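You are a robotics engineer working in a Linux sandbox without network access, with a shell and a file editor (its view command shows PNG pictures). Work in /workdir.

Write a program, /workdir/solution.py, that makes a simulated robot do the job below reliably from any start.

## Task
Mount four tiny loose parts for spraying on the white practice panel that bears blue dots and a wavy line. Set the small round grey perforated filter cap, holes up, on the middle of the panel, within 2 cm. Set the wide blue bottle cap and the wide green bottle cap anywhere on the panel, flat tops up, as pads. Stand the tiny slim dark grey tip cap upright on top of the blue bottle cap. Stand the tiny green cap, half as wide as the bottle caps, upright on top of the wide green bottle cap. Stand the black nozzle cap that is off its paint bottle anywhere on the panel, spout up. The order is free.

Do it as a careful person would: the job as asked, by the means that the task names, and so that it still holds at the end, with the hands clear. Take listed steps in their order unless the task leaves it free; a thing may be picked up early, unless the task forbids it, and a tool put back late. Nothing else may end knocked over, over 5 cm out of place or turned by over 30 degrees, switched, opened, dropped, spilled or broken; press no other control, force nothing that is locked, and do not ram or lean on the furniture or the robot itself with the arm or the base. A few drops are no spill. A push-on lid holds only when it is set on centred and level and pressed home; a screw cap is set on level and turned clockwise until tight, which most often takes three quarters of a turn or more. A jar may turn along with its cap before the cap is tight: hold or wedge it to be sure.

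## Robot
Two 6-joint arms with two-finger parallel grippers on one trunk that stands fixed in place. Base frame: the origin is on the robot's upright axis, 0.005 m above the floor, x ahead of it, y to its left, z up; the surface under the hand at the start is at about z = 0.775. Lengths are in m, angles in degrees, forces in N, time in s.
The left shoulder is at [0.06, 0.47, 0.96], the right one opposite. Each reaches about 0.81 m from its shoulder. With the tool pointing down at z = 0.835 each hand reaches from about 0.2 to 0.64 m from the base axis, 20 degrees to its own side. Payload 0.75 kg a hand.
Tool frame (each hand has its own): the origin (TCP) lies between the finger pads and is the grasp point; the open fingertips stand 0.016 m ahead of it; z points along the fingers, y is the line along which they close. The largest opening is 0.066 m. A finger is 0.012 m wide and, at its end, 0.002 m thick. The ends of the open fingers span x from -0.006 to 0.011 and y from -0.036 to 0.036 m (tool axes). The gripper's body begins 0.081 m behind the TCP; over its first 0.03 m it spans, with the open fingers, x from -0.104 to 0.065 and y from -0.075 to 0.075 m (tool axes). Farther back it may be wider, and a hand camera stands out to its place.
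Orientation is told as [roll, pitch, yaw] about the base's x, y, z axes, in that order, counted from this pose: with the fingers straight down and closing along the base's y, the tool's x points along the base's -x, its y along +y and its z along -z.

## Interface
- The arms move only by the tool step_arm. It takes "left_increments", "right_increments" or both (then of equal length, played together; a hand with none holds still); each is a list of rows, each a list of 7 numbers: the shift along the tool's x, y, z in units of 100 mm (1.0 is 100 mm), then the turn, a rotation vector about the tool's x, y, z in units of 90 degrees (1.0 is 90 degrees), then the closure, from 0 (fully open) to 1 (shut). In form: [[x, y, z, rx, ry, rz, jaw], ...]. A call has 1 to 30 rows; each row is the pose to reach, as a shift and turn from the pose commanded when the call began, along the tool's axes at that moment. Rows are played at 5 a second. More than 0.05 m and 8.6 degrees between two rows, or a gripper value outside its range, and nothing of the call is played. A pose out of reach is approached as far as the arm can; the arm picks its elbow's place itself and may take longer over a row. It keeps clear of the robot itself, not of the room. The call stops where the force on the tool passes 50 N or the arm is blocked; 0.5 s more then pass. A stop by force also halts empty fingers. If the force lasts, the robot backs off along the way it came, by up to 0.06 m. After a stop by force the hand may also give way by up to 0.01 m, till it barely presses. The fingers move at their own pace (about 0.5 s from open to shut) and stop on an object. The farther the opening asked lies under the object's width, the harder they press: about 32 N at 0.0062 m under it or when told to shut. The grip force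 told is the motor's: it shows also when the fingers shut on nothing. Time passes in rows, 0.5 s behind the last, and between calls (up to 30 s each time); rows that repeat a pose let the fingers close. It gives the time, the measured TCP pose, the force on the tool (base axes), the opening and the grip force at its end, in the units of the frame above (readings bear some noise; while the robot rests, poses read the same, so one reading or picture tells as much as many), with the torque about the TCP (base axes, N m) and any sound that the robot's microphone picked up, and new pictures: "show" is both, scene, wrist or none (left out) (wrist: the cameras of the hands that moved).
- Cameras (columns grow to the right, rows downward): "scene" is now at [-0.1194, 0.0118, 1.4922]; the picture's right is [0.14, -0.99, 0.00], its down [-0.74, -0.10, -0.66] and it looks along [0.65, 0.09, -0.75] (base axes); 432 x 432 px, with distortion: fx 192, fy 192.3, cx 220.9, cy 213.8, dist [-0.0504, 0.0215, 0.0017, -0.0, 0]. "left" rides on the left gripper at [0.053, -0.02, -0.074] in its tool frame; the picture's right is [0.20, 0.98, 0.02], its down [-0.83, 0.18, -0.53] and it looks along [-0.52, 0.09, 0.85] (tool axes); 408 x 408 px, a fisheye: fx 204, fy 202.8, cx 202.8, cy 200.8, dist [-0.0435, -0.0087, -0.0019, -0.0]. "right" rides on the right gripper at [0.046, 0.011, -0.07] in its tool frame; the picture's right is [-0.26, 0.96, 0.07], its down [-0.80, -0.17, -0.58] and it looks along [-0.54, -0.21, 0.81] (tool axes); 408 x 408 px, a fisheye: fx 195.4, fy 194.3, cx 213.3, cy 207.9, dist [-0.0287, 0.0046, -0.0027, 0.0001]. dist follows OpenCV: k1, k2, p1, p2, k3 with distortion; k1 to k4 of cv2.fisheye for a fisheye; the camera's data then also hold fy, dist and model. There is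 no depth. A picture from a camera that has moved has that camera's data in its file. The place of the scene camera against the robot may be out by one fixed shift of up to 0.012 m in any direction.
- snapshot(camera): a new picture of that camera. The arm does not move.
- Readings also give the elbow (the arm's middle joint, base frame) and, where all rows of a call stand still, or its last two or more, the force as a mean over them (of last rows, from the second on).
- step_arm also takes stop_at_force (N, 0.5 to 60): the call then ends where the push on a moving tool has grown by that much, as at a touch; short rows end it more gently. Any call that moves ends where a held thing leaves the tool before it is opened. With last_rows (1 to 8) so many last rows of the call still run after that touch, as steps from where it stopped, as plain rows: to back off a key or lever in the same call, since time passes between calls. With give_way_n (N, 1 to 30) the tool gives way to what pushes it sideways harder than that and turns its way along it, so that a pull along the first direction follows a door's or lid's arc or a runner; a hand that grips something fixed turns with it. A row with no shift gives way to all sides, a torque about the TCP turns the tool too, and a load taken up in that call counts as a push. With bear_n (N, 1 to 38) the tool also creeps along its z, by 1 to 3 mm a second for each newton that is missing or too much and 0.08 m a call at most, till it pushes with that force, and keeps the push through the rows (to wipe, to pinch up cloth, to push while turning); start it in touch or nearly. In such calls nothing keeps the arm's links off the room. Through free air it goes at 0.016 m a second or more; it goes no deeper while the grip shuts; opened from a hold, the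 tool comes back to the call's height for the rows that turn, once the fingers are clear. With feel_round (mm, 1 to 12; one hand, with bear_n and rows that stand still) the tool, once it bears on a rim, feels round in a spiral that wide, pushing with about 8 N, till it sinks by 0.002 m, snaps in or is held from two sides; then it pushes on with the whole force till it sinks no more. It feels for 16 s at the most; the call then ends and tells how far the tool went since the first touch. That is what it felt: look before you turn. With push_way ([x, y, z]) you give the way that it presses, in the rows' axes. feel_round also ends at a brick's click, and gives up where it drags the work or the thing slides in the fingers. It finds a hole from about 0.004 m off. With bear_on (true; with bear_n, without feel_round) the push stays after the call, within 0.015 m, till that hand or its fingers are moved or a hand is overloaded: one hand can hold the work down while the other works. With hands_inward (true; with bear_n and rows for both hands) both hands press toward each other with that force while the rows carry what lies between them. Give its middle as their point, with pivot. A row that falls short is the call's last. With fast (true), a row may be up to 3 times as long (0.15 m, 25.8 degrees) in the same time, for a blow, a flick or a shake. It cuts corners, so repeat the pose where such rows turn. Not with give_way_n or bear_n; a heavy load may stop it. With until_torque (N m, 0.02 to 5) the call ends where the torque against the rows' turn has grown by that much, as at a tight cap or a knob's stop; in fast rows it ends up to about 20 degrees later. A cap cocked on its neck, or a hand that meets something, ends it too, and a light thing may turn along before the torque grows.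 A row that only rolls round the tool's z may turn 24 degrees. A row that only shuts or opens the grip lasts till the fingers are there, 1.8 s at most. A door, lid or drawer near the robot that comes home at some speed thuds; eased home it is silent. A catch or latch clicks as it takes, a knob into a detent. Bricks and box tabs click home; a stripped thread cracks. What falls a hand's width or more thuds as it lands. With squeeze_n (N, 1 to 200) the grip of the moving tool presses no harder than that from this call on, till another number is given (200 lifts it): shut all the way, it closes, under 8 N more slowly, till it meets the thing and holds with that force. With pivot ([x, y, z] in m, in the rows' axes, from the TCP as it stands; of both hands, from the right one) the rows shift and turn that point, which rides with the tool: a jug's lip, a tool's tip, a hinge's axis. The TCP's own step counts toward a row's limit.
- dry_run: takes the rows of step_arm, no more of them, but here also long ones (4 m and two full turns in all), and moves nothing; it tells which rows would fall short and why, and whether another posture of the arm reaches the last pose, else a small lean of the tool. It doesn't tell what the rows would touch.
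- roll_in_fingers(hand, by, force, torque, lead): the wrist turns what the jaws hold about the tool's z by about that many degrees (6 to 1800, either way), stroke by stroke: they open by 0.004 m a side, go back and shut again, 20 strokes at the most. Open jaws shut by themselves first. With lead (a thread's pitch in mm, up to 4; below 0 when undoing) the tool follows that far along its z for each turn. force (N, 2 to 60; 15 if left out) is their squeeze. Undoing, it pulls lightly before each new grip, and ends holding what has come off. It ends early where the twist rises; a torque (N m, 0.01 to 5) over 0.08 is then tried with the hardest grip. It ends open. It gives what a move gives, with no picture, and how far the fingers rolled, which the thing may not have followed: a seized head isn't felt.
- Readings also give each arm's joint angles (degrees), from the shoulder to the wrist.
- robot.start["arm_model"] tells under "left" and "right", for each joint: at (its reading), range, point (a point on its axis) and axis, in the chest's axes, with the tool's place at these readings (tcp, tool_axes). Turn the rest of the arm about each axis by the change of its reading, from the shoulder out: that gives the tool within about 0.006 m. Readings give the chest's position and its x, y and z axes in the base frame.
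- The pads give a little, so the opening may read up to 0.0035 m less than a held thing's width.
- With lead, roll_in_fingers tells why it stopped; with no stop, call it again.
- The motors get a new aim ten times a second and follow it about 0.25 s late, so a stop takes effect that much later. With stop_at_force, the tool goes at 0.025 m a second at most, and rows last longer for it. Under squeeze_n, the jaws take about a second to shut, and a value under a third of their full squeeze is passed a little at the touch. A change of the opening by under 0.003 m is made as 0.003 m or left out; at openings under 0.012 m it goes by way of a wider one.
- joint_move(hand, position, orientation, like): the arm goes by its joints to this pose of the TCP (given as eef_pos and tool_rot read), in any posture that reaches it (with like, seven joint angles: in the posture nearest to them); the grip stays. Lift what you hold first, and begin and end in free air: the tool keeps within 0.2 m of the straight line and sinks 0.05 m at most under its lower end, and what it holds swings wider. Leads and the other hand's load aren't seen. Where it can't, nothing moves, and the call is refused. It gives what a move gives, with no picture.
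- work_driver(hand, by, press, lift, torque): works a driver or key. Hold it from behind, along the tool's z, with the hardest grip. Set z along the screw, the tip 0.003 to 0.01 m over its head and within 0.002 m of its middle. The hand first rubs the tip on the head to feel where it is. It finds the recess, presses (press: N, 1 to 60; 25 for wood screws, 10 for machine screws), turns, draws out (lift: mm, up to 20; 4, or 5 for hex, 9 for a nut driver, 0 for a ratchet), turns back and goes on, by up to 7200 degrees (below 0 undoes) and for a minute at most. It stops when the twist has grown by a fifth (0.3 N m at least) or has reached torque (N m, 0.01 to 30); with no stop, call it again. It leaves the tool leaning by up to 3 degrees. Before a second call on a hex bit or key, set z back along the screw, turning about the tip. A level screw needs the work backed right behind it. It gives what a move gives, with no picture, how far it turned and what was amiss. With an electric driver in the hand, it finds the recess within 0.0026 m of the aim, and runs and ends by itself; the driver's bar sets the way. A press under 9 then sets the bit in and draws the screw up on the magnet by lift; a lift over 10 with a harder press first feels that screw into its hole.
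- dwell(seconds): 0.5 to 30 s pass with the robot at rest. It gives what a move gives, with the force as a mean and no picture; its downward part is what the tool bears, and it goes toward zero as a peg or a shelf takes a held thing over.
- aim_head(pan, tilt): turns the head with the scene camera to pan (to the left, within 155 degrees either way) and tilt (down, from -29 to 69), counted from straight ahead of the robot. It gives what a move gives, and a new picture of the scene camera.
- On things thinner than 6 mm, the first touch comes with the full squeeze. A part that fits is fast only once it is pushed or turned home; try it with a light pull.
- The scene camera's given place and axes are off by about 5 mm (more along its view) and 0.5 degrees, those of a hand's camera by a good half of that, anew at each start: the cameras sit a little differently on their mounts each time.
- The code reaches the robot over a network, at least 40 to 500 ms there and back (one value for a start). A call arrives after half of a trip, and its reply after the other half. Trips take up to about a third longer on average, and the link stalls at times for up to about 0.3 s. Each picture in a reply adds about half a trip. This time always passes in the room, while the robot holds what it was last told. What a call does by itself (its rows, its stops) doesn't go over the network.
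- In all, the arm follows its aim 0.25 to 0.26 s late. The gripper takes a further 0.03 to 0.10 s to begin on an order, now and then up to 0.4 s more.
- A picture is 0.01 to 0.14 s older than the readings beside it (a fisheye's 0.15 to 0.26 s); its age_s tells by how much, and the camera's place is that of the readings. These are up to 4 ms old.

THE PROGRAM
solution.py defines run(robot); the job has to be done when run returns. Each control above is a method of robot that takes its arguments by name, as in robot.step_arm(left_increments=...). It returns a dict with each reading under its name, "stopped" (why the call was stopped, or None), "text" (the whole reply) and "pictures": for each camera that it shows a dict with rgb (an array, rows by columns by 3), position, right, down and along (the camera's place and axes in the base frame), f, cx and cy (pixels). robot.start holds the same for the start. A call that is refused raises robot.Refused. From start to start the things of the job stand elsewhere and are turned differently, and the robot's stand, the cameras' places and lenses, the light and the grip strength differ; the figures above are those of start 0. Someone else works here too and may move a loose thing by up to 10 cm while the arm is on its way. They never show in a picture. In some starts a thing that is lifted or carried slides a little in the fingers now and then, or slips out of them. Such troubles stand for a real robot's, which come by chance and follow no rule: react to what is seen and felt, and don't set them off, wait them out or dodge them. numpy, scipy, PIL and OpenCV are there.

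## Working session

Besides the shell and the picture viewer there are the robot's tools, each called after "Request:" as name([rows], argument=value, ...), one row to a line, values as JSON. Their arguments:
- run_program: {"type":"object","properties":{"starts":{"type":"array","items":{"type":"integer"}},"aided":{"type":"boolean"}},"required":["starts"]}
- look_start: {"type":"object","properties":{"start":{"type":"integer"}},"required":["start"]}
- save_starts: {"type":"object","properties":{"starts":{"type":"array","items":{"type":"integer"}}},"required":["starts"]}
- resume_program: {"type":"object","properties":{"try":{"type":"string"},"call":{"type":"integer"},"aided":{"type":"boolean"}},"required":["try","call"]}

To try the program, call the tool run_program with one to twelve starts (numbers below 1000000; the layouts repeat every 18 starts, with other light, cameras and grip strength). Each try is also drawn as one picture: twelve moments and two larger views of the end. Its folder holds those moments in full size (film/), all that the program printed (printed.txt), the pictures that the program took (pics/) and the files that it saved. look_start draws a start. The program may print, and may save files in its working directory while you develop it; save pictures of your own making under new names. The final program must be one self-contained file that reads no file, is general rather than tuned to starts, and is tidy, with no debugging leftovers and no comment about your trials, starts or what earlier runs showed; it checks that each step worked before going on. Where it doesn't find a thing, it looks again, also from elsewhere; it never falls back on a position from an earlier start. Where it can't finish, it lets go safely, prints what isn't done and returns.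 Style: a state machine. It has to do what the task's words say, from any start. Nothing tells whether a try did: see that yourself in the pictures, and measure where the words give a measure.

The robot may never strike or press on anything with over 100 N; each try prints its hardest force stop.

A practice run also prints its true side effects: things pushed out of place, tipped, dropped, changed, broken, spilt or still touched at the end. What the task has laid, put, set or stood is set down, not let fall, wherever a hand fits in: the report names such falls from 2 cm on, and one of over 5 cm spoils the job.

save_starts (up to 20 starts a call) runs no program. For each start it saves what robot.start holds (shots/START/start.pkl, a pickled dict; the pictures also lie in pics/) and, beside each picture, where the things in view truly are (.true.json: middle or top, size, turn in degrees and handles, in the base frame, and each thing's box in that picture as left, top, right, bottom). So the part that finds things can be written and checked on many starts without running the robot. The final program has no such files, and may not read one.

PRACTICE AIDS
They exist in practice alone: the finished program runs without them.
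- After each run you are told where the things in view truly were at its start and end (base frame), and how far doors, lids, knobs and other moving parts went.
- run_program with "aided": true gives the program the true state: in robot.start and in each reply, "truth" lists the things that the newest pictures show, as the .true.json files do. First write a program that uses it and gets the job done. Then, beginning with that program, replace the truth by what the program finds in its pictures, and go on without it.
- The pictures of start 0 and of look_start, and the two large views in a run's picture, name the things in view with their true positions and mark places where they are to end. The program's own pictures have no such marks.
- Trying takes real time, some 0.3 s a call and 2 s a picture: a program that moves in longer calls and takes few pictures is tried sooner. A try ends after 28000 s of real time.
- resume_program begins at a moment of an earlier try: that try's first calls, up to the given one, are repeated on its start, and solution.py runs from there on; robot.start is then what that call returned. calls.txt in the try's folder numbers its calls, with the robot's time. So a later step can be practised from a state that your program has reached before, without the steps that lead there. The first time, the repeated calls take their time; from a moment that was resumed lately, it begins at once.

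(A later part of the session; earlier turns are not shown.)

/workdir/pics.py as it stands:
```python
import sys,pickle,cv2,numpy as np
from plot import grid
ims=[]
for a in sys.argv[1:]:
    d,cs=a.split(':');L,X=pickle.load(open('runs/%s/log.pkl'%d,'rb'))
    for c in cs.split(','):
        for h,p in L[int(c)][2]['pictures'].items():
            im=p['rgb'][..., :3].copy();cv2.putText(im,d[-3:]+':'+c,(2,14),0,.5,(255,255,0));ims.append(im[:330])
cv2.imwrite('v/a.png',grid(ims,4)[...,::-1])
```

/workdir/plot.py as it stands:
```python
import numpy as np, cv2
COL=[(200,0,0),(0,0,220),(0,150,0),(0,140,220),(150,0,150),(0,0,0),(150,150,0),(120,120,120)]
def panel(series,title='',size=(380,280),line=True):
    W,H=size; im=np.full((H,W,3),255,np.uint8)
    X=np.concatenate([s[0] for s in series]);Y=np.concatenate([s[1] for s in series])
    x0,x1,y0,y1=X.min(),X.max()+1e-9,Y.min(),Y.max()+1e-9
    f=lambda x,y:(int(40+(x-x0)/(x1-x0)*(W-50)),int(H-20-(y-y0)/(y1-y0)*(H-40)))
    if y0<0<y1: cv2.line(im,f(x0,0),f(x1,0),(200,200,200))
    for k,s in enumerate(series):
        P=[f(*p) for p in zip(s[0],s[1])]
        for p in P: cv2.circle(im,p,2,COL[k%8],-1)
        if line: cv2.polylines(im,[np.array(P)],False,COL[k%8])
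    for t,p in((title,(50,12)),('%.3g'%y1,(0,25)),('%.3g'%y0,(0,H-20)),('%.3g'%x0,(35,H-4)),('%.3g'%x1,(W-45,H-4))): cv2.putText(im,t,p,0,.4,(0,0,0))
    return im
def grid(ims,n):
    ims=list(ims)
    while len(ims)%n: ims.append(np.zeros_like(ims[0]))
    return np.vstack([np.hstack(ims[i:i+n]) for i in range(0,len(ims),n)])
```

View /workdir/runs/015_start15/film.png

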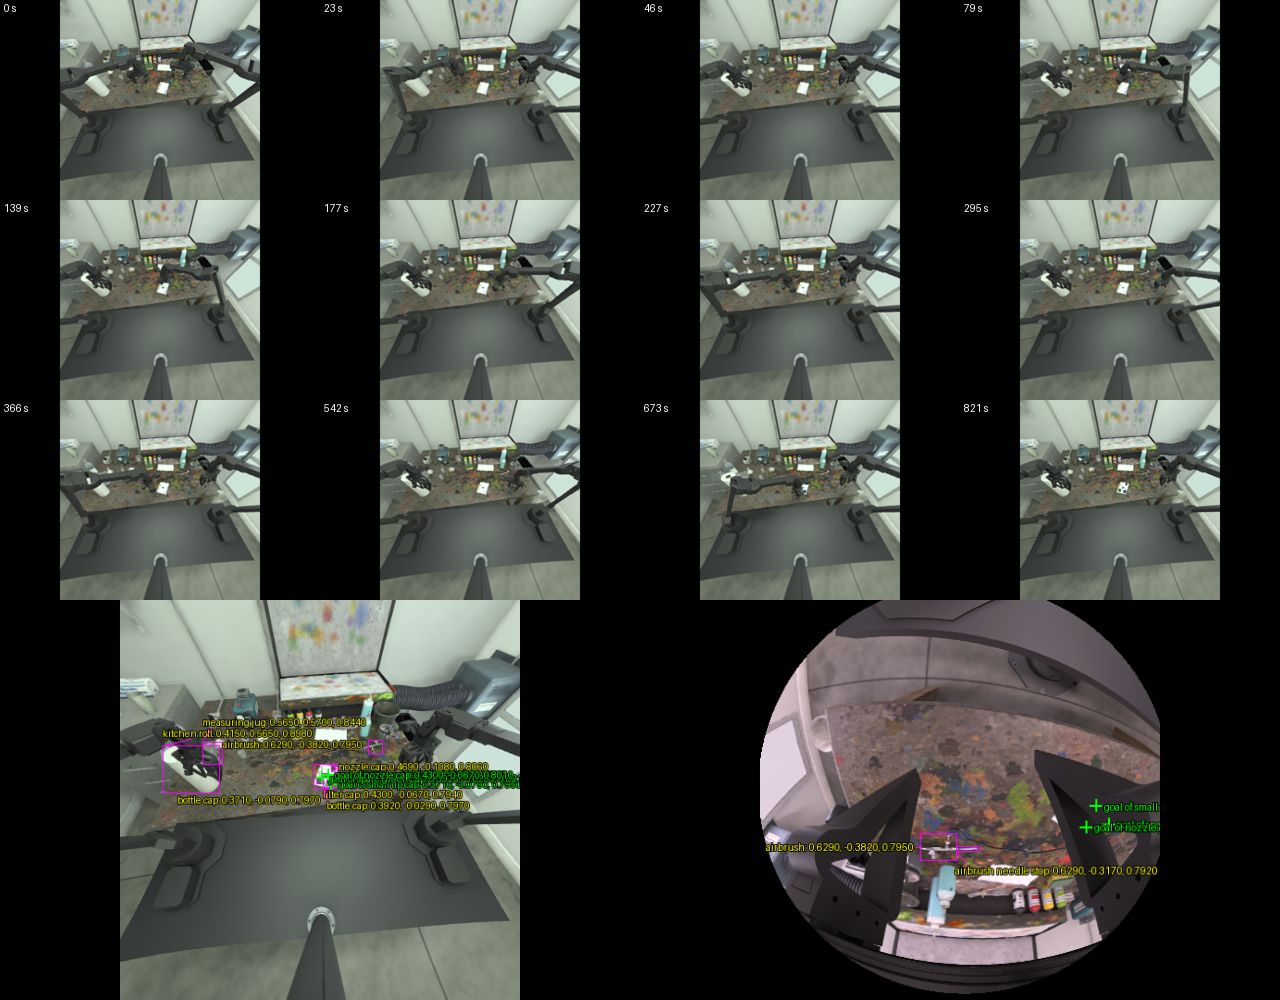

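```bash
cd /workdir && python3 pics.py 015_start15:87,93,271,388 015_start11:126,138 015_start36:129,203; python3 - <<'EOF'
import pickle
L,X=pickle.load(open('/workdir/runs/015_start15/log.pkl','rb'))
for c in range(81,96):
    r=L[c][2];print(c,r['time_s'],r['right_eef_pos'],r['right_width'],r['right_finger_force'],r['right_contact_force'],[round(x,3) for x in L[c][1].get('right_increments',[[0]])[-1]])
EOF
```

```text
81 150.7 [0.5094, -0.1681, 0.8066] 0.0509 0.1 [3.6, 4.2, 6.2] [0.038, 0.017, 0.356, -0.002, 0.018, -0.005, 0.212]
82 151.6 [0.5086, -0.1687, 0.8046] 0.0509 0.1 [4.7, 3.8, 5.9] [0.005, -0.003, 0.008, 0.0, 0.002, 0.0, 0.212]
83 152.4 [0.5085, -0.1689, 0.8042] 0.0422 0.0 [-5.0, -5.4, -2.5] [-0.038, 0.0, -0.124, 0.002, -0.017, 0.003, 1.0]
84 153.2 [0.5087, -0.1692, 0.8042] 0.0331 8.5 [-5.3, -4.3, 0.0] [0.002, -0.001, 0.004, -0.001, 0.001, -0.001, 1.0]
85 155.1 [0.5076, -0.1696, 0.8343] 0.0331 8.2 [-1.5, -2.0, -9.0] [-0.013, -0.03, -0.475, 0.002, -0.015, 0.003, 1.0]
86 158.7 [0.3815, -0.0798, 0.8371] 0.0327 7.3 [16.1, 19.6, -3.0] [0.452, 1.538, -0.042, 0.002, -0.007, -0.193, 1.0]
87 159.6 [0.3811, -0.0802, 0.8373] 0.0327 7.2 [-8.8, -9.7, -2.8] [0.007, -0.018, 0.092, -0.001, 0.011, 0.002, 1.0]
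88 162.4 [0.381, -0.0785, 0.8098] 0.0327 7.7 [3.2, 3.0, 4.9] [0.02, 0.06, 0.414, -0.003, 0.015, -0.005, 1.0]
89 163.3 [0.381, -0.0785, 0.8084] 0.0327 7.7 [1.6, 1.9, 4.8] [-0.012, -0.001, 0.01, 0.0, -0.001, 0.0, 1.0]
90 164.1 [0.3811, -0.0781, 0.8076] 0.0327 7.1 [2.2, 4.0, -2.3] [-0.028, -0.03, -0.13, 0.002, -0.015, 0.002, 1.0]
91 165.4 [0.381, -0.0782, 0.8076] 0.0517 0.0 [2.5, 3.7, -2.0] [-0.004, 0.002, 0.007, -0.001, -0.001, -0.001, 0.212]
92 167.9 [0.381, -0.0783, 0.8617] 0.0517 0.1 [-1.6, -1.2, -10.0] [0.002, -0.043, -0.688, 0.002, -0.014, 0.005, 0.212]
93 168.7 [0.3811, -0.0787, 0.8621] 0.0517 0.1 [-4.1, -3.9, -3.3] [0.031, 0.012, 0.137, -0.001, 0.016, -0.003, 0.212]
94 171.9 [0.4949, -0.1752, 0.9144] 0.0657 0.0 [-0.8, 0.5, -7.3] [0.191, -1.557, -0.564, 0.021, -0.116, 0.195, 0.0]
95 172.7 [0.495, -0.1748, 0.9149] 0.0657 0.1 [3.3, 3.8, -1.0] [0.049, 0.027, 0.115, -0.001, 0.019, -0.003, 0.0]
```

View /workdir/v/a.png

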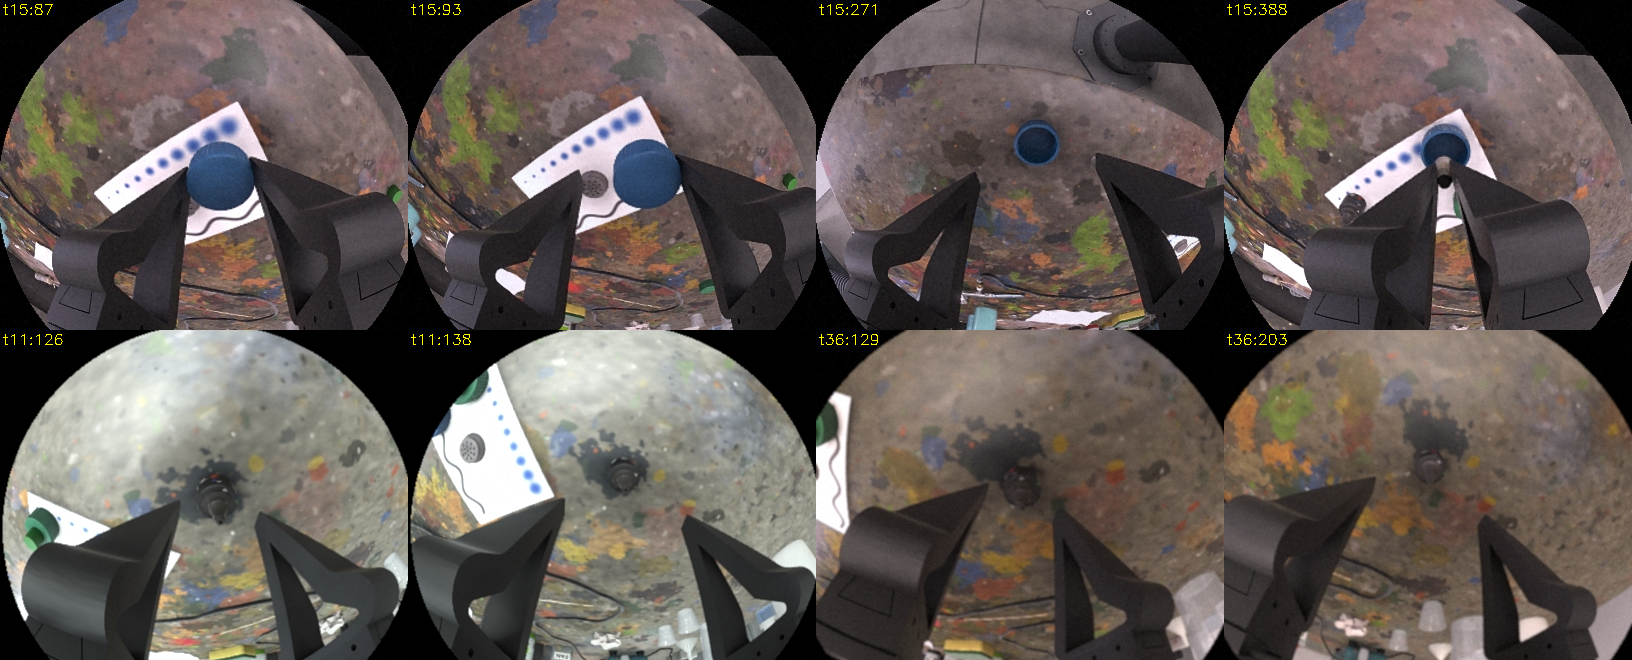

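```bash
cd /workdir
cat > solution.py <<'EOF'
import numpy as np
def run(robot):
    def go(rows,tag=None,**k):
        r=robot.step_arm(right_increments=rows,show='wrist' if tag else 'none',**k)
        if tag:
            t=[t for t in r['truth'] if t['name']=='bottle cap' and t['centre'][1]<0][0]
            print(tag,np.round((np.array(t['centre'])-r['right_eef_pos'])*1000),t['foot_top_z'][0],t.get('tilt'),r['right_width'])
    def mv(x,y,z,rz=0,j=.212,n=3,tag=None,**k):go([[x*i/n/100,y*i/n/100,z*i/n/100,0,0,rz*i/n/90,j] for i in range(1,n+1)],tag,**k)
    mv(0,0,0,tag='start')
    mv(0,0,0,j=1,n=8,squeeze_n=2,tag='shut');mv(0,0,0,n=4,squeeze_n=30,tag='reopen')
    mv(0,0,16,tag='press');mv(14,0,0,tag='slide+');mv(-24,0,0,tag='slide-');mv(12,0,0);mv(0,0,0,rz=25,n=4,tag='twist');mv(0,0,0,rz=-25,n=4,tag='back')
    mv(0,0,-36,tag='lift')
    for k in range(2):go([[0,0,0,0,0,.25*(i//2%2),.212] for i in range(13)],'shake',fast=True)
    robot.dwell(seconds=30);mv(0,0,0,tag='wait')
EOF
```

```text
(no output)
```

Request:
resume_program(try="015_start15", call=91, aided=true)

```text
start 15: the program ran to its end; ended at 220 s after 14 calls; force stops 0; side effects: the hand isn't clear of water bottle/cap; picture: runs/016_start15/film.png
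truly, at the start (base frame, m): filter cap middle [0.411, -0.218, 0.791], turned -172.0 degrees; practice panel middle [0.43, -0.067, 0.788], turned 160.0 degrees; bottle cap middle [0.504, -0.166, 0.794], turned -74.0 degrees; bottle cap middle [0.475, 0.224, 0.794], turned -55.0 degrees; small tip cap middle [0.343, -0.287, 0.796], turned 32.0 degrees; spare green cap middle [0.271, 0.098, 0.793], turned 30.0 degrees; nozzle cap middle [0.407, 0.214, 0.803], turned -62.0 degrees; used cotton swab middle [0.622, 0.176, 0.788], turned -81.0 degrees; air hose middle [0.655, 0.068, 0.795]; airbrush needle stop middle [0.629, -0.317, 0.792], turned to 0.0 degrees (shut 0.0, open 360.0); mixing cup middle [0.61, 0.414, 0.807], turned -101.0 degrees
truly, at the end (base frame, m): filter cap middle [0.424, -0.074, 0.794], turned -159.0 degrees; practice panel middle [0.424, -0.073, 0.788], turned 161.0 degrees; bottle cap middle [0.365, -0.072, 0.797], turned -50.0 degrees; bottle cap middle [0.475, 0.224, 0.794], turned -55.0 degrees; small tip cap middle [0.343, -0.287, 0.796], turned 32.0 degrees; spare green cap middle [0.271, 0.098, 0.793], turned 30.0 degrees; nozzle cap middle [0.407, 0.214, 0.803], turned -62.0 degrees; kitchen roll middle [0.415, 0.565, 0.898], turned -8.0 degrees; air hose middle [0.655, 0.068, 0.795]; used cotton swab middle [0.622, 0.176, 0.788], turned -81.0 degrees; airbrush needle stop middle [0.629, -0.317, 0.792], turned to 0.0 degrees (shut 0.0, open 360.0); measuring jug middle [0.565, 0.57, 0.844], turned -10.0 degrees; mixing cup middle [0.61, 0.414, 0.807], turned -101.0 degrees; paper towel middle [0.769, -0.128, 0.788], its own corners [[0.724, -0.016, 0.791], [0.696, -0.222, 0.793], [0.814, -0.239, 0.792], [0.842, -0.035, 0.796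]], 100% lying open; airbrush middle [0.629, -0.382, 0.795], turned -79.0 degrees; water bottle middle [0.512, 0.702, 0.885], turned 47.0 degrees
truly, parts that move: airbrush needle stop turns from 0 (shut) to 360 (open) degrees: 0 at the start, 0 to 0 on the way, 0 at the end; airbrush air button slides from 0 (shut) to 2 (open) mm: -0 at the start, -0 to -0 on the way, -0 at the end
start [-13.  10.  -9.] 0.79 1 0.0517
shut [-6.  4. -9.] 0.79 1 0.0327
reopen [-13.  10.  -9.] 0.79 1 0.0517
press [-12.  10.  -8.] 0.789 0 0.0517
slide+ [-12.  11.  -6.] 0.789 0 0.0517
slide- [-12.  11.  -6.] 0.789 0 0.0517
twist [-10.  13.  -6.] 0.789 0 0.0517
back [-13.  11.  -6.] 0.789 0 0.0517
lift [-13.  11. -16.] 0.789 0 0.0517
shake [-13.  10. -20.] 0.789 0 0.0517
shake [-13.  10. -20.] 0.789 0 0.0517
wait [-13.  10. -20.] 0.789 0 0.0517
```

```bash
cd /workdir && cat > solution.py <<'EOF'
import numpy as np
def run(robot):
    S={}
    def go(rows,tag=None,**k):
        r=robot.step_arm(right_increments=rows,show='wrist' if tag else 'none',**k);S['z']=r['right_eef_pos'][2]
        if tag:
            t=[t for t in r['truth'] if t['name']=='bottle cap' and t['centre'][1]<0][0]
            print(tag,S['z'],np.round((np.array(t['centre'])-r['right_eef_pos'])*1000),t['foot_top_z'][0],t.get('tilt'))
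            return t['foot_top_z'][0]>.792
    def mv(x,y,z,rz=0,j=.212,n=3,tag=None,**k):return go([[x*i/n/100,y*i/n/100,z*i/n/100,0,0,rz*i/n/90,j] for i in range(1,n+1)],tag,**k)
    def to(z):
        for _ in range(8):
            if abs(S['z']-z)>.0006:mv(0,0,(S['z']-z)*1000+1.5*np.sign(S['z']-z))
    def test(tag):
        mv(0,0,0,tag=tag);to(.816);s=mv(0,0,0,tag='  up')
        if s:to(.807)
        return s
    mv(0,0,0)
    to(.8045)
    if not test('press'):return
    mv(0,0,0,rz=25,n=4);mv(0,0,0,rz=-25,n=4)
    if not test('twist'):return
    for k in range(2):go([[0,0,0,0,0,.25*(i//2%2),.212] for i in range(13)],fast=True)
    if not test('shake'):return
    robot.dwell(seconds=30);test('wait')
EOF
```

```text
(no output)
```

Request:
resume_program(try="015_start15", call=91, aided=true)

```text
start 15: the program ran to its end; ended at 189 s after 19 calls; force stops 0; side effects: the hand isn't clear of water bottle/cap; picture: runs/017_start15/film.png
truly, at the start (base frame, m): filter cap middle [0.411, -0.218, 0.791], turned -172.0 degrees; practice panel middle [0.43, -0.067, 0.788], turned 160.0 degrees; bottle cap middle [0.504, -0.166, 0.794], turned -74.0 degrees; bottle cap middle [0.475, 0.224, 0.794], turned -55.0 degrees; small tip cap middle [0.343, -0.287, 0.796], turned 32.0 degrees; spare green cap middle [0.271, 0.098, 0.793], turned 30.0 degrees; nozzle cap middle [0.407, 0.214, 0.803], turned -62.0 degrees; used cotton swab middle [0.622, 0.176, 0.788], turned -81.0 degrees; air hose middle [0.655, 0.068, 0.795]; airbrush needle stop middle [0.629, -0.317, 0.792], turned to 0.0 degrees (shut 0.0, open 360.0); mixing cup middle [0.61, 0.414, 0.807], turned -101.0 degrees
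truly, at the end (base frame, m): filter cap middle [0.43, -0.068, 0.794], turned -160.0 degrees; practice panel middle [0.429, -0.067, 0.788], turned 160.0 degrees; bottle cap middle [0.371, -0.065, 0.797], turned -51.0 degrees; bottle cap middle [0.475, 0.224, 0.794], turned -55.0 degrees; spare green cap middle [0.271, 0.098, 0.793], turned 30.0 degrees; nozzle cap middle [0.407, 0.214, 0.803], turned -62.0 degrees; kitchen roll middle [0.415, 0.565, 0.898], turned -8.0 degrees; air hose middle [0.655, 0.068, 0.795]; used cotton swab middle [0.622, 0.176, 0.788], turned -81.0 degrees; airbrush needle stop middle [0.629, -0.317, 0.792], turned to 0.0 degrees (shut 0.0, open 360.0); measuring jug middle [0.565, 0.57, 0.844], turned -10.0 degrees; mixing cup middle [0.61, 0.414, 0.807], turned -101.0 degrees; paper towel middle [0.769, -0.128, 0.788], its own corners [[0.724, -0.016, 0.791], [0.696, -0.222, 0.793], [0.814, -0.239, 0.792], [0.842, -0.035, 0.796]], 100% lying open; airbrush middle [0.629, -0.382, 0.795], turned -79.0 degrees; sponge middle [0.779, 0.085, 0.803]
truly, parts that move: airbrush needle stop turns from 0 (shut) to 360 (open) degrees: 0 at the start, 0 to 0 on the way, 0 at the end
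press 0.8035 [-11.  12.  -6.] 0.789 0
  up 0.8175 [-11.  12. -20.] 0.789 0
```

```bash
cd /workdir && ls && cat build.sh && wc -l src/*.py && cat src/p1_base.py src/p2_map.py
```

```text
a1.py
a10.py
a11.py
a12.py
a13.py
a14.py
a2.py
a3.py
a4.py
a5.py
a6.py
a7.py
a8.py
a9.py
all.py
b1.py
b2.py
b3.py
build.sh
c1.py
c10.py
c11.py
c12.py
c2.py
c3.py
c4.py
c5.py
c6.py
c7.py
c8.py
c9.py
kin.py
load.py
o0
o1
pics
pics.py
plot.py
probe1.py
runs
shots
solution.py
src
start0
tab.py
v
vis0.py
#!/bin/bash
cd /workdir
cat src/p*.py > solution.py
[ "$1" = dev ] && cat src/dev.py $2 >> solution.py
python3 -c "exec(open('solution.py').read())" && wc -l solution.py
   58 src/dev.py
  230 src/p1_base.py
  182 src/p2_map.py
  124 src/p3_see.py
  157 src/p4_arm.py
  396 src/p5_job.py
 1147 total
"""Mount the small parts on the practice panel.

The hand cameras first map the stained bench top. Every later picture is located
on that map, which tells where the fingers truly are. Poses are 4 x 4 matrices in
the bench frame: x and y as in the base frame, z up from the bench top.
"""
from collections import Counter
from dataclasses import dataclass

import cv2
import numpy as np
from scipy import ndimage
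from scipy.spatial.transform import Rotation

MM = 1e-3
HANDS = ("left", "right")
BENCH_GUESS = 0.78                      # rough height of the bench; the map measures it
FULL_OPENING = 66 * MM
SQUEEZE = 7.5                           # N
FINGERTIP = np.array([3, 0, 16.3]) * MM  # midway between the fingers' ends, tool frame
FINGERS_DOWN = np.diag([-1.0, 1.0, -1.0])
UP = np.array([0.0, 0.0, 1.0])


# ---------------------------------------------------------------- geometry

def turn(vector):
    return Rotation.from_rotvec(vector).as_matrix()


def pose(rotation, position):
    matrix = np.eye(4)
    matrix[:3, :3], matrix[:3, 3] = rotation, position
    return matrix


def carried(frame, points):
    """Points given in a frame, as seen from outside it."""
    return points @ frame[:3, :3].T + frame[:3, 3]


def within(frame, points):
    """Outside points as seen from a frame."""
    return (points - frame[:3, 3]) @ frame[:3, :3]


def gap(a, b):
    """The shift and rotation vector that lead from pose b to pose a."""
    rotation = Rotation.from_matrix(a[:3, :3] @ b[:3, :3].T)
    return np.r_[a[:3, 3] - b[:3, 3], rotation.as_rotvec()]


def nudged(frame, change):
    return pose(turn(change[3:]) @ frame[:3, :3], frame[:3, 3] + change[:3])


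def shifted(frame, shift):
    return pose(frame[:3, :3], frame[:3, 3] + shift)


def attitude(roll, pitch, yaw):
    return Rotation.from_euler("xyz", [roll, pitch, yaw], degrees=True).as_matrix() @ FINGERS_DOWN


def length(vectors):
    return np.sqrt(np.einsum("...i,...i", vectors, vectors))


def unit(vectors):
    return vectors / (length(vectors)[..., None] + 1e-12)


def at_height(xy, z):
    xy = np.asarray(xy, float)
    return np.concatenate([xy[..., :2], np.full(xy.shape[:-1] + (1,), z)], -1)


def lattice(radius, step, dimensions=2):
    """Regularly spaced offsets around zero, one a row."""
    count = round(radius / step)
    ticks = np.arange(-count, count + 1) * step
    return np.stack(np.meshgrid(*[ticks] * dimensions, indexing="ij"), -1).reshape(-1, dimensions)


# ---------------------------------------------------------------- pictures

def blur(image, sigma):
    return cv2.GaussianBlur(image, (0, 0), sigma)


def grey(image):
    return (image[..., 0] + image[..., 1] + image[..., 2]) / 3


def masked_blur(image, mask, sigma):
    weight = mask.astype(np.float32)
    return blur(image * weight[..., None], sigma) / (blur(weight, sigma)[..., None] + 1e-6)


def sample(image, pixels):
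    """Image values at an array of (column, row) places; zero outside."""
    flat = pixels.reshape(-1, 2).astype(np.float32)
    block = np.pad(flat, ((0, -len(flat) % 1024), (0, 0))).reshape(-1, 1024, 2)
    values = cv2.remap(image, block, None, cv2.INTER_LINEAR).reshape((-1,) + image.shape[2:])
    return values[:len(flat)].reshape(pixels.shape[:-1] + image.shape[2:])


class Camera:
    """A hand's fisheye camera and its place on the tool."""

    # Edges of one finger, in mm from the plane of its pad: from, to, samples.
    FINGER_EDGES = (((5.3, 0.07, 16.42), (0.8, 0.0, 16.32), 6),
                    ((-2.43, 0.24, 13.55), (-18.91, 4.74, -32.78), 24),
                    ((15.32, 16.81, -18.32), (8.97, 3.43, 13.0), 20))
    FINGER_HULL = np.array([[9.5, -1.5, 18], [-3.5, -1.5, 18], [10, 4, 18], [-3.5, 4, 18],
                            [-30, 4, -58], [-30, 30, -58], [25, 7, -39], [25, 32, -39],
                            [25, 7, -56], [25, 32, -56]]) * MM

    def __init__(self, picture, tool):
        self.focal = np.array([picture["f"], picture["fy"]])
        self.centre = np.array([picture["cx"], picture["cy"]])
        self.dist = np.array(picture["dist"])
        self.shape = picture["rgb"].shape[:2]
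        self.mount = np.linalg.inv(tool) @ self.stated_pose(picture)

    @staticmethod
    def stated_pose(picture):
        axes = np.c_[picture["right"], picture["down"], picture["along"]]
        return pose(Rotation.from_matrix(axes).as_matrix(), picture["position"])

    def pixels(self, points):
        """Where points of the camera's frame show in the picture."""
        off_axis = np.hypot(points[..., 0], points[..., 1]) + 1e-12
        angle = np.minimum(np.arctan2(off_axis, points[..., 2]), 1.5)
        bent = angle * np.polyval(np.r_[self.dist[::-1], 1], angle * angle)
        return self.centre + self.focal * points[..., :2] * (bent / off_axis)[..., None]

    def open_field(self, width):
        """1 where the picture shows the room, 0 on the fingers and outside the lens."""
        mask = np.zeros(self.shape, np.uint8)
        cv2.circle(mask, tuple(int(c) for c in self.centre), min(self.shape) // 2 - 14, 1, -1)
        for side in (1, -1):
            hull = (self.FINGER_HULL + [0, width / 2, 0]) * [1, side, 1]
            chords = np.linspace(hull[:, None], hull[None], 8).reshape(-1, 3)
            outline = self.pixels(within(self.mount, chords)).round().astype(np.int32)
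            cv2.fillConvexPoly(mask, cv2.convexHull(outline), 0)
        return mask.astype(np.float32)

    def calibrate(self, views):
        """Correct the mount so that the fingers' edges fall where the pictures show them."""
        stated = [gap(np.linalg.inv(v.reading) @ v.stated, self.mount) for v in views]
        mount = nudged(self.mount, np.mean(stated, 0))
        usual = grey(np.mean([v.rgb for v in views], 0, dtype=np.float32))
        half = np.mean([v.width for v in views]) / 2
        points = np.vstack([np.linspace(a, b, n) for a, b, n in self.FINGER_EDGES]) * MM
        along = np.vstack([[np.subtract(b, a)] * n for a, b, n in self.FINGER_EDGES]) * 1e-5
        points = np.vstack([points + [0, half, 0], points * [1, -1, 1] - [0, half, 0]])
        along = np.vstack([along, along * [-1, 1, -1]])

        def shown(shift):
            return self.pixels(within(mount, points - shift))

        outward = unit(shown(-along) - shown(0))[:, ::-1] * [-1, 1]
        shifts = lattice(12 * MM, MM, 3)
        places, soft = shown(shifts[:, None]), blur(np.log(usual + 8), 1.2)
        contrast = sample(soft, places + outward) - sample(soft, places - outward)
        shift = shifts[np.argmax(np.minimum(contrast, 0.4).mean(1))]
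        across = np.arange(-4, 4.01, 0.1)
        for _ in range(4):
            profiles = sample(usual, shown(shift)[:, None] + outward[:, None] * across[:, None])
            slope = ndimage.gaussian_filter1d(profiles, 7, axis=1, order=1)
            miss = across[20 + np.argmax(slope[:, 20:-20], 1)]
            rates = np.array([((shown(shift + step) - shown(shift)) * outward).sum(1)
                              for step in np.eye(3) * 1e-5]).T / 1e-5
            trust = 1 / np.hypot(1, 2 * miss)
            shift = shift + np.linalg.lstsq(rates * trust[:, None], miss * trust, rcond=None)[0]
        self.mount = shifted(mount, shift)


class View:
    """One picture of a hand camera, with the best estimate of where it was taken."""

    def __init__(self, arm, picture):
        self.arm, self.camera = arm, arm.camera
        self.rgb = np.asarray(picture["rgb"])[..., :3]
        self.tone = np.log(self.rgb.astype(np.float32) + 10)
        self.gain = np.median(self.tone, (0, 1))
        self.stated = Camera.stated_pose(picture)
        self.reading, self.joints, self.width = arm.reading, arm.joints, arm.width
        self.tool = arm.tool()
        self.field = self.camera.open_field(self.width)
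        self.matches = 0    # patches that agree with the map

    @property
    def located(self):
        return self.matches >= 15

    @property
    def eye(self):
        return self.tool @ self.camera.mount

    def pixels(self, points):
        return self.camera.pixels(within(self.eye, points))

    def flattened(self, points, slant=1.5):
        """The picture laid onto level points, and which of them it shows well."""
        pixels, sight = self.pixels(points), self.eye[:3, 3] - points
        steep = length(sight[..., :2]) < slant * sight[..., 2]
        return sample(self.tone, pixels), steep & (sample(self.field, pixels) > 0.99)

    def hide(self, radius):
        """Leave out a thing that is held between the fingertips."""
        ball = FINGERTIP + radius * unit(lattice(1, 1, 3))
        outline = self.camera.pixels(within(self.camera.mount, ball)).round().astype(np.int32)
        cv2.fillConvexPoly(self.field, cv2.convexHull(outline), 0)

    def rays(self, xy):
        return within(self.eye, at_height(xy, 0))

    def landing(self, rays):
        """Where rays meet the bench, and how that changes as the tool is nudged."""
        eye = self.eye
        ways = rays @ eye[:3, :3].T
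        hits = eye[:3, 3] - ways * eye[2, 3] / ways[:, 2:]
        by_shift = np.tile(np.eye(2, 3), (len(rays), 1, 1))
        by_shift[:, :, 2] = -ways[:, :2] / ways[:, 2:]
        by_turn = np.cross((hits - self.tool[:3, 3])[:, None], by_shift)
        return hits[:, :2], np.concatenate([by_shift, by_turn], 2)


# ---------------------------------------------------------------- the map of the bench

MAP_CORNER = np.array([0.12, -0.56])
MAP_SIZE = np.array([0.60, 1.12])


def map_points(cell=MM, corner=MAP_CORNER, size=MAP_SIZE):
    """A regular grid of places on the bench; rows run along x."""
    ticks = [start + np.arange(round(span / cell)) * cell for start, span in zip(corner, size)]
    return at_height(np.stack(np.meshgrid(*ticks, indexing="ij"), -1), 0)


def panel_like(tone, mask):
    """Where a flattened picture is far whiter than the bench."""
    if not mask.any():
        return mask
    white = np.minimum.reduce(cv2.split(tone))
    return mask & (white > np.clip(np.percentile(white[mask], 30) + 0.55, *np.log([140, 252])))


def bare_bench(view, points, slant=1.5):
    """A picture laid onto the bench, without the panel, which may be moved."""
    tone, mask = view.flattened(points, slant)
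    return tone, mask & ~panel_like(tone, mask)


def texture(tone, mask):
    """The fine pattern of a flattened picture, free of its light and contrast."""
    detail = (masked_blur(tone, mask, 1) - masked_blur(tone, mask, 5)) * mask[..., None]
    return detail / np.sqrt(blur(grey(detail ** 2), 4) + 0.02 ** 2)[..., None]


def as_bytes(pattern):
    return np.clip(128 + 30 * pattern, 0, 255).astype(np.uint8)


def match_patches(first, second, shared, search, half, step):
    """Grid cells of patches in one texture, and the cells where they show in another."""
    usable = cv2.erode(shared.astype(np.uint8), np.ones((2 * half + 1,) * 2))
    reach, found = half + search, []
    for i, j in np.argwhere(usable[reach:-reach:step, reach:-reach:step]) * step + reach:
        fit = cv2.matchTemplate(second[i - reach:i + reach + 1, j - reach:j + reach + 1],
                                first[i - half:i + half + 1, j - half:j + half + 1],
                                cv2.TM_CCOEFF_NORMED)
        _, best, _, (b, a) = cv2.minMaxLoc(fit)
        if best > 0.55 and 0 < min(a, b) and max(a, b) < 2 * search:
            before, after = fit[[a - 1, a], [b, b - 1]], fit[[a + 1, a], [b, b + 1]]
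            fine = (after - before) / (2 * (2 * best - before - after) + 1e-9)
            found.append([(i, j), fine + (i + a - search, j + b - search)])
    found = np.reshape(found, (-1, 2, 2))
    return found[:, 0], found[:, 1]


def robust_weights(misses, spread):
    return np.repeat(1 / (spread * (1 + (length(misses) / spread) ** 2)) ** 2, 2)


def adjust_views(views, links, spread):
    """One step of fitting all poses, and the arms' errors, to the matched patches."""
    arms = list(dict.fromkeys(view.arm for view in views))
    terms = len(Arm.ERROR_SPREAD)
    size = 6 * len(views) + terms * len(arms)
    of_view = np.arange(6 * len(views)).reshape(-1, 6)
    of_arm = dict(zip(arms, np.arange(6 * len(views), size).reshape(-1, terms)))
    normal, pull = np.zeros((size, size)), np.zeros(size)

    def add(index, rates, miss, weight):
        normal[np.ix_(index, index)] += rates.T @ (rates * weight[:, None])
        pull[index] -= rates.T @ (weight * miss)

    for a, b, rays_a, rays_b in links:
        (hit_a, rate_a), (hit_b, rate_b) = views[a].landing(rays_a), views[b].landing(rays_b)
        miss, rates = hit_a - hit_b, np.concatenate([rate_a, -rate_b], 2)
        # Misses count relative to the cameras' height, or shrinking the map would pay.
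        rise = np.concatenate([np.r_[UP, np.cross(v.eye[:3, 3] - v.tool[:3, 3], UP)]
                               for v in (views[a], views[b])])
        rates -= miss[..., None] * rise / (views[a].eye[2, 3] + views[b].eye[2, 3])
        add(np.r_[of_view[a], of_view[b]], rates.reshape(-1, 12), miss.ravel(),
            robust_weights(miss, spread))
    weight = 1 / np.repeat([1.5 * MM, 0.007], 3) ** 2
    for index, view in zip(of_view, views):
        basis = view.arm.error_basis(view.joints)
        miss = gap(view.tool, view.reading) + [0, 0, BENCH_GUESS, 0, 0, 0] - basis @ view.arm.errors
        add(np.r_[index, of_arm[view.arm]], np.c_[np.eye(6), -basis], miss, weight)
    for arm in arms:
        add(of_arm[arm], np.eye(terms), arm.errors, 1 / Arm.ERROR_SPREAD ** 2)
    change = np.linalg.solve(normal, pull)
    for index, view in zip(of_view, views):
        view.tool = nudged(view.tool, change[index])
    for arm in arms:
        arm.errors = arm.errors + change[of_arm[arm]]


def align_views(views):
    """Find the true poses of overlapping pictures, coarse to fine."""
    for cell, search, half, spreads in ((2 * MM, 14, 9, (10, 5, 3, 2, 1)),
                                        (2 * MM, 10, 9, (5, 3, 2, 1, 0.6)),
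                                        (MM, 3, 13, (0.6, 0.3, 0.3))):
        points = map_points(cell)
        masks, textures, links = [], [], []
        for a, view in enumerate(views):
            tone, mask = bare_bench(view, points)
            masks.append(mask)
            textures.append(as_bytes(texture(tone, mask)))
            for b in range(a):
                here, there = match_patches(textures[a], textures[b], masks[a] & masks[b],
                                            search, half, 3 * half // 2)
                if len(here) > 5:
                    links.append((a, b, views[a].rays(MAP_CORNER + here * cell),
                                  views[b].rays(MAP_CORNER + there * cell)))
        for spread in spreads:
            adjust_views(views, links, spread * MM)


class Bench:
    """The bare bench top as the survey saw it, at a millimetre a cell."""

    def __init__(self, views):
        self.balance(views)
        points = map_points()
        tones = patterns = weights = plain = power = count = 0
        for view in views:
            tone, mask = bare_bench(view, points, 1.9)
            pattern = texture(tone, mask)
            weight = np.float32(mask * (0.2 / length(points - view.eye[:3, 3])) ** 4)[..., None]
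            tones += weight * (tone - view.gain)
            patterns += weight * pattern
            weights += weight + 1e-9
            plain, power, count = plain + pattern, power + grey(pattern ** 2), count + mask
        self.tone, self.texture = tones / weights, as_bytes(patterns / weights)
        # The pictures agree only on what lies in the plane of the bench top.
        pairs = np.float32(np.maximum(count - 1, 1))
        agreement = blur((grey(plain ** 2) - power) / pairs, 5) / (blur(power, 5) + 1e-6)
        patches = ndimage.label(ndimage.binary_erosion(agreement > 0.25, iterations=20))[0]
        largest = np.argwhere(patches == np.bincount(patches[patches > 0]).argmax())
        core = cv2.fillConvexPoly(np.zeros_like(pairs), cv2.convexHull(largest[:, ::-1]), 1)
        self.top = np.float32(ndimage.binary_dilation(core, iterations=20))
        self.level = self.top * (agreement > 0.25)

    @staticmethod
    def balance(views):
        """Give each picture the gain that makes the bench's usual colour zero."""
        tones, masks = zip(*(bare_bench(view, map_points(6 * MM), 1.9) for view in views))
        mean, count = np.zeros_like(tones[0]), np.sum(masks, 0)
        for _ in range(8):
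            for view, tone, mask in zip(views, tones, masks):
                view.gain = np.median((tone - mean)[mask], 0).astype(np.float32)
            mean = sum((t - v.gain) * m[..., None] for v, t, m in zip(views, tones, masks))
            mean = mean / np.maximum(count, 1)[..., None]
            mean -= np.median(mean[count > 3], 0)

    @staticmethod
    def at(layer, points):
        return sample(layer, (points[..., 1::-1] - MAP_CORNER[::-1]) / MM)

    def locate(self, view):
        """Fit a new picture's pose to the map. Returns whether that worked."""
        guess, size = view.tool, np.array([0.44, 0.44])
        corner = np.round(view.tool[:2, 3] - size / 2, 3)
        points = map_points(MM, corner, size)
        known, level = self.at(self.texture, points), self.at(self.level, points) > 0.5
        prior = 1 / np.repeat([1.5 * MM, 0.01], 3) ** 2
        for search, spreads in ((9, (4, 2, 1, 0.5)), (3, (0.5, 0.3, 0.3))):
            tone, mask = bare_bench(view, points, 2.2)
            mask &= level
            here, there = match_patches(as_bytes(texture(tone, mask)), known, mask, search, 10, 8)
            rays = view.rays(corner + here * MM)
            for spread in spreads:
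                hits, rates = view.landing(rays)
                miss, rates = hits - corner - there * MM, rates.reshape(-1, 6)
                weighted = rates.T * robust_weights(miss, spread * MM)
                view.tool = nudged(view.tool, -np.linalg.solve(
                    weighted @ rates + np.diag(prior),
                    weighted @ miss.ravel() + prior * gap(view.tool, guess)))
        if mask.any():
            view.gain = np.median((tone - self.at(self.tone, points))[mask], 0)
        view.matches = np.sum(length(miss) < 0.5 * MM)
        if not view.located:
            view.tool = guess
        return view.located
```

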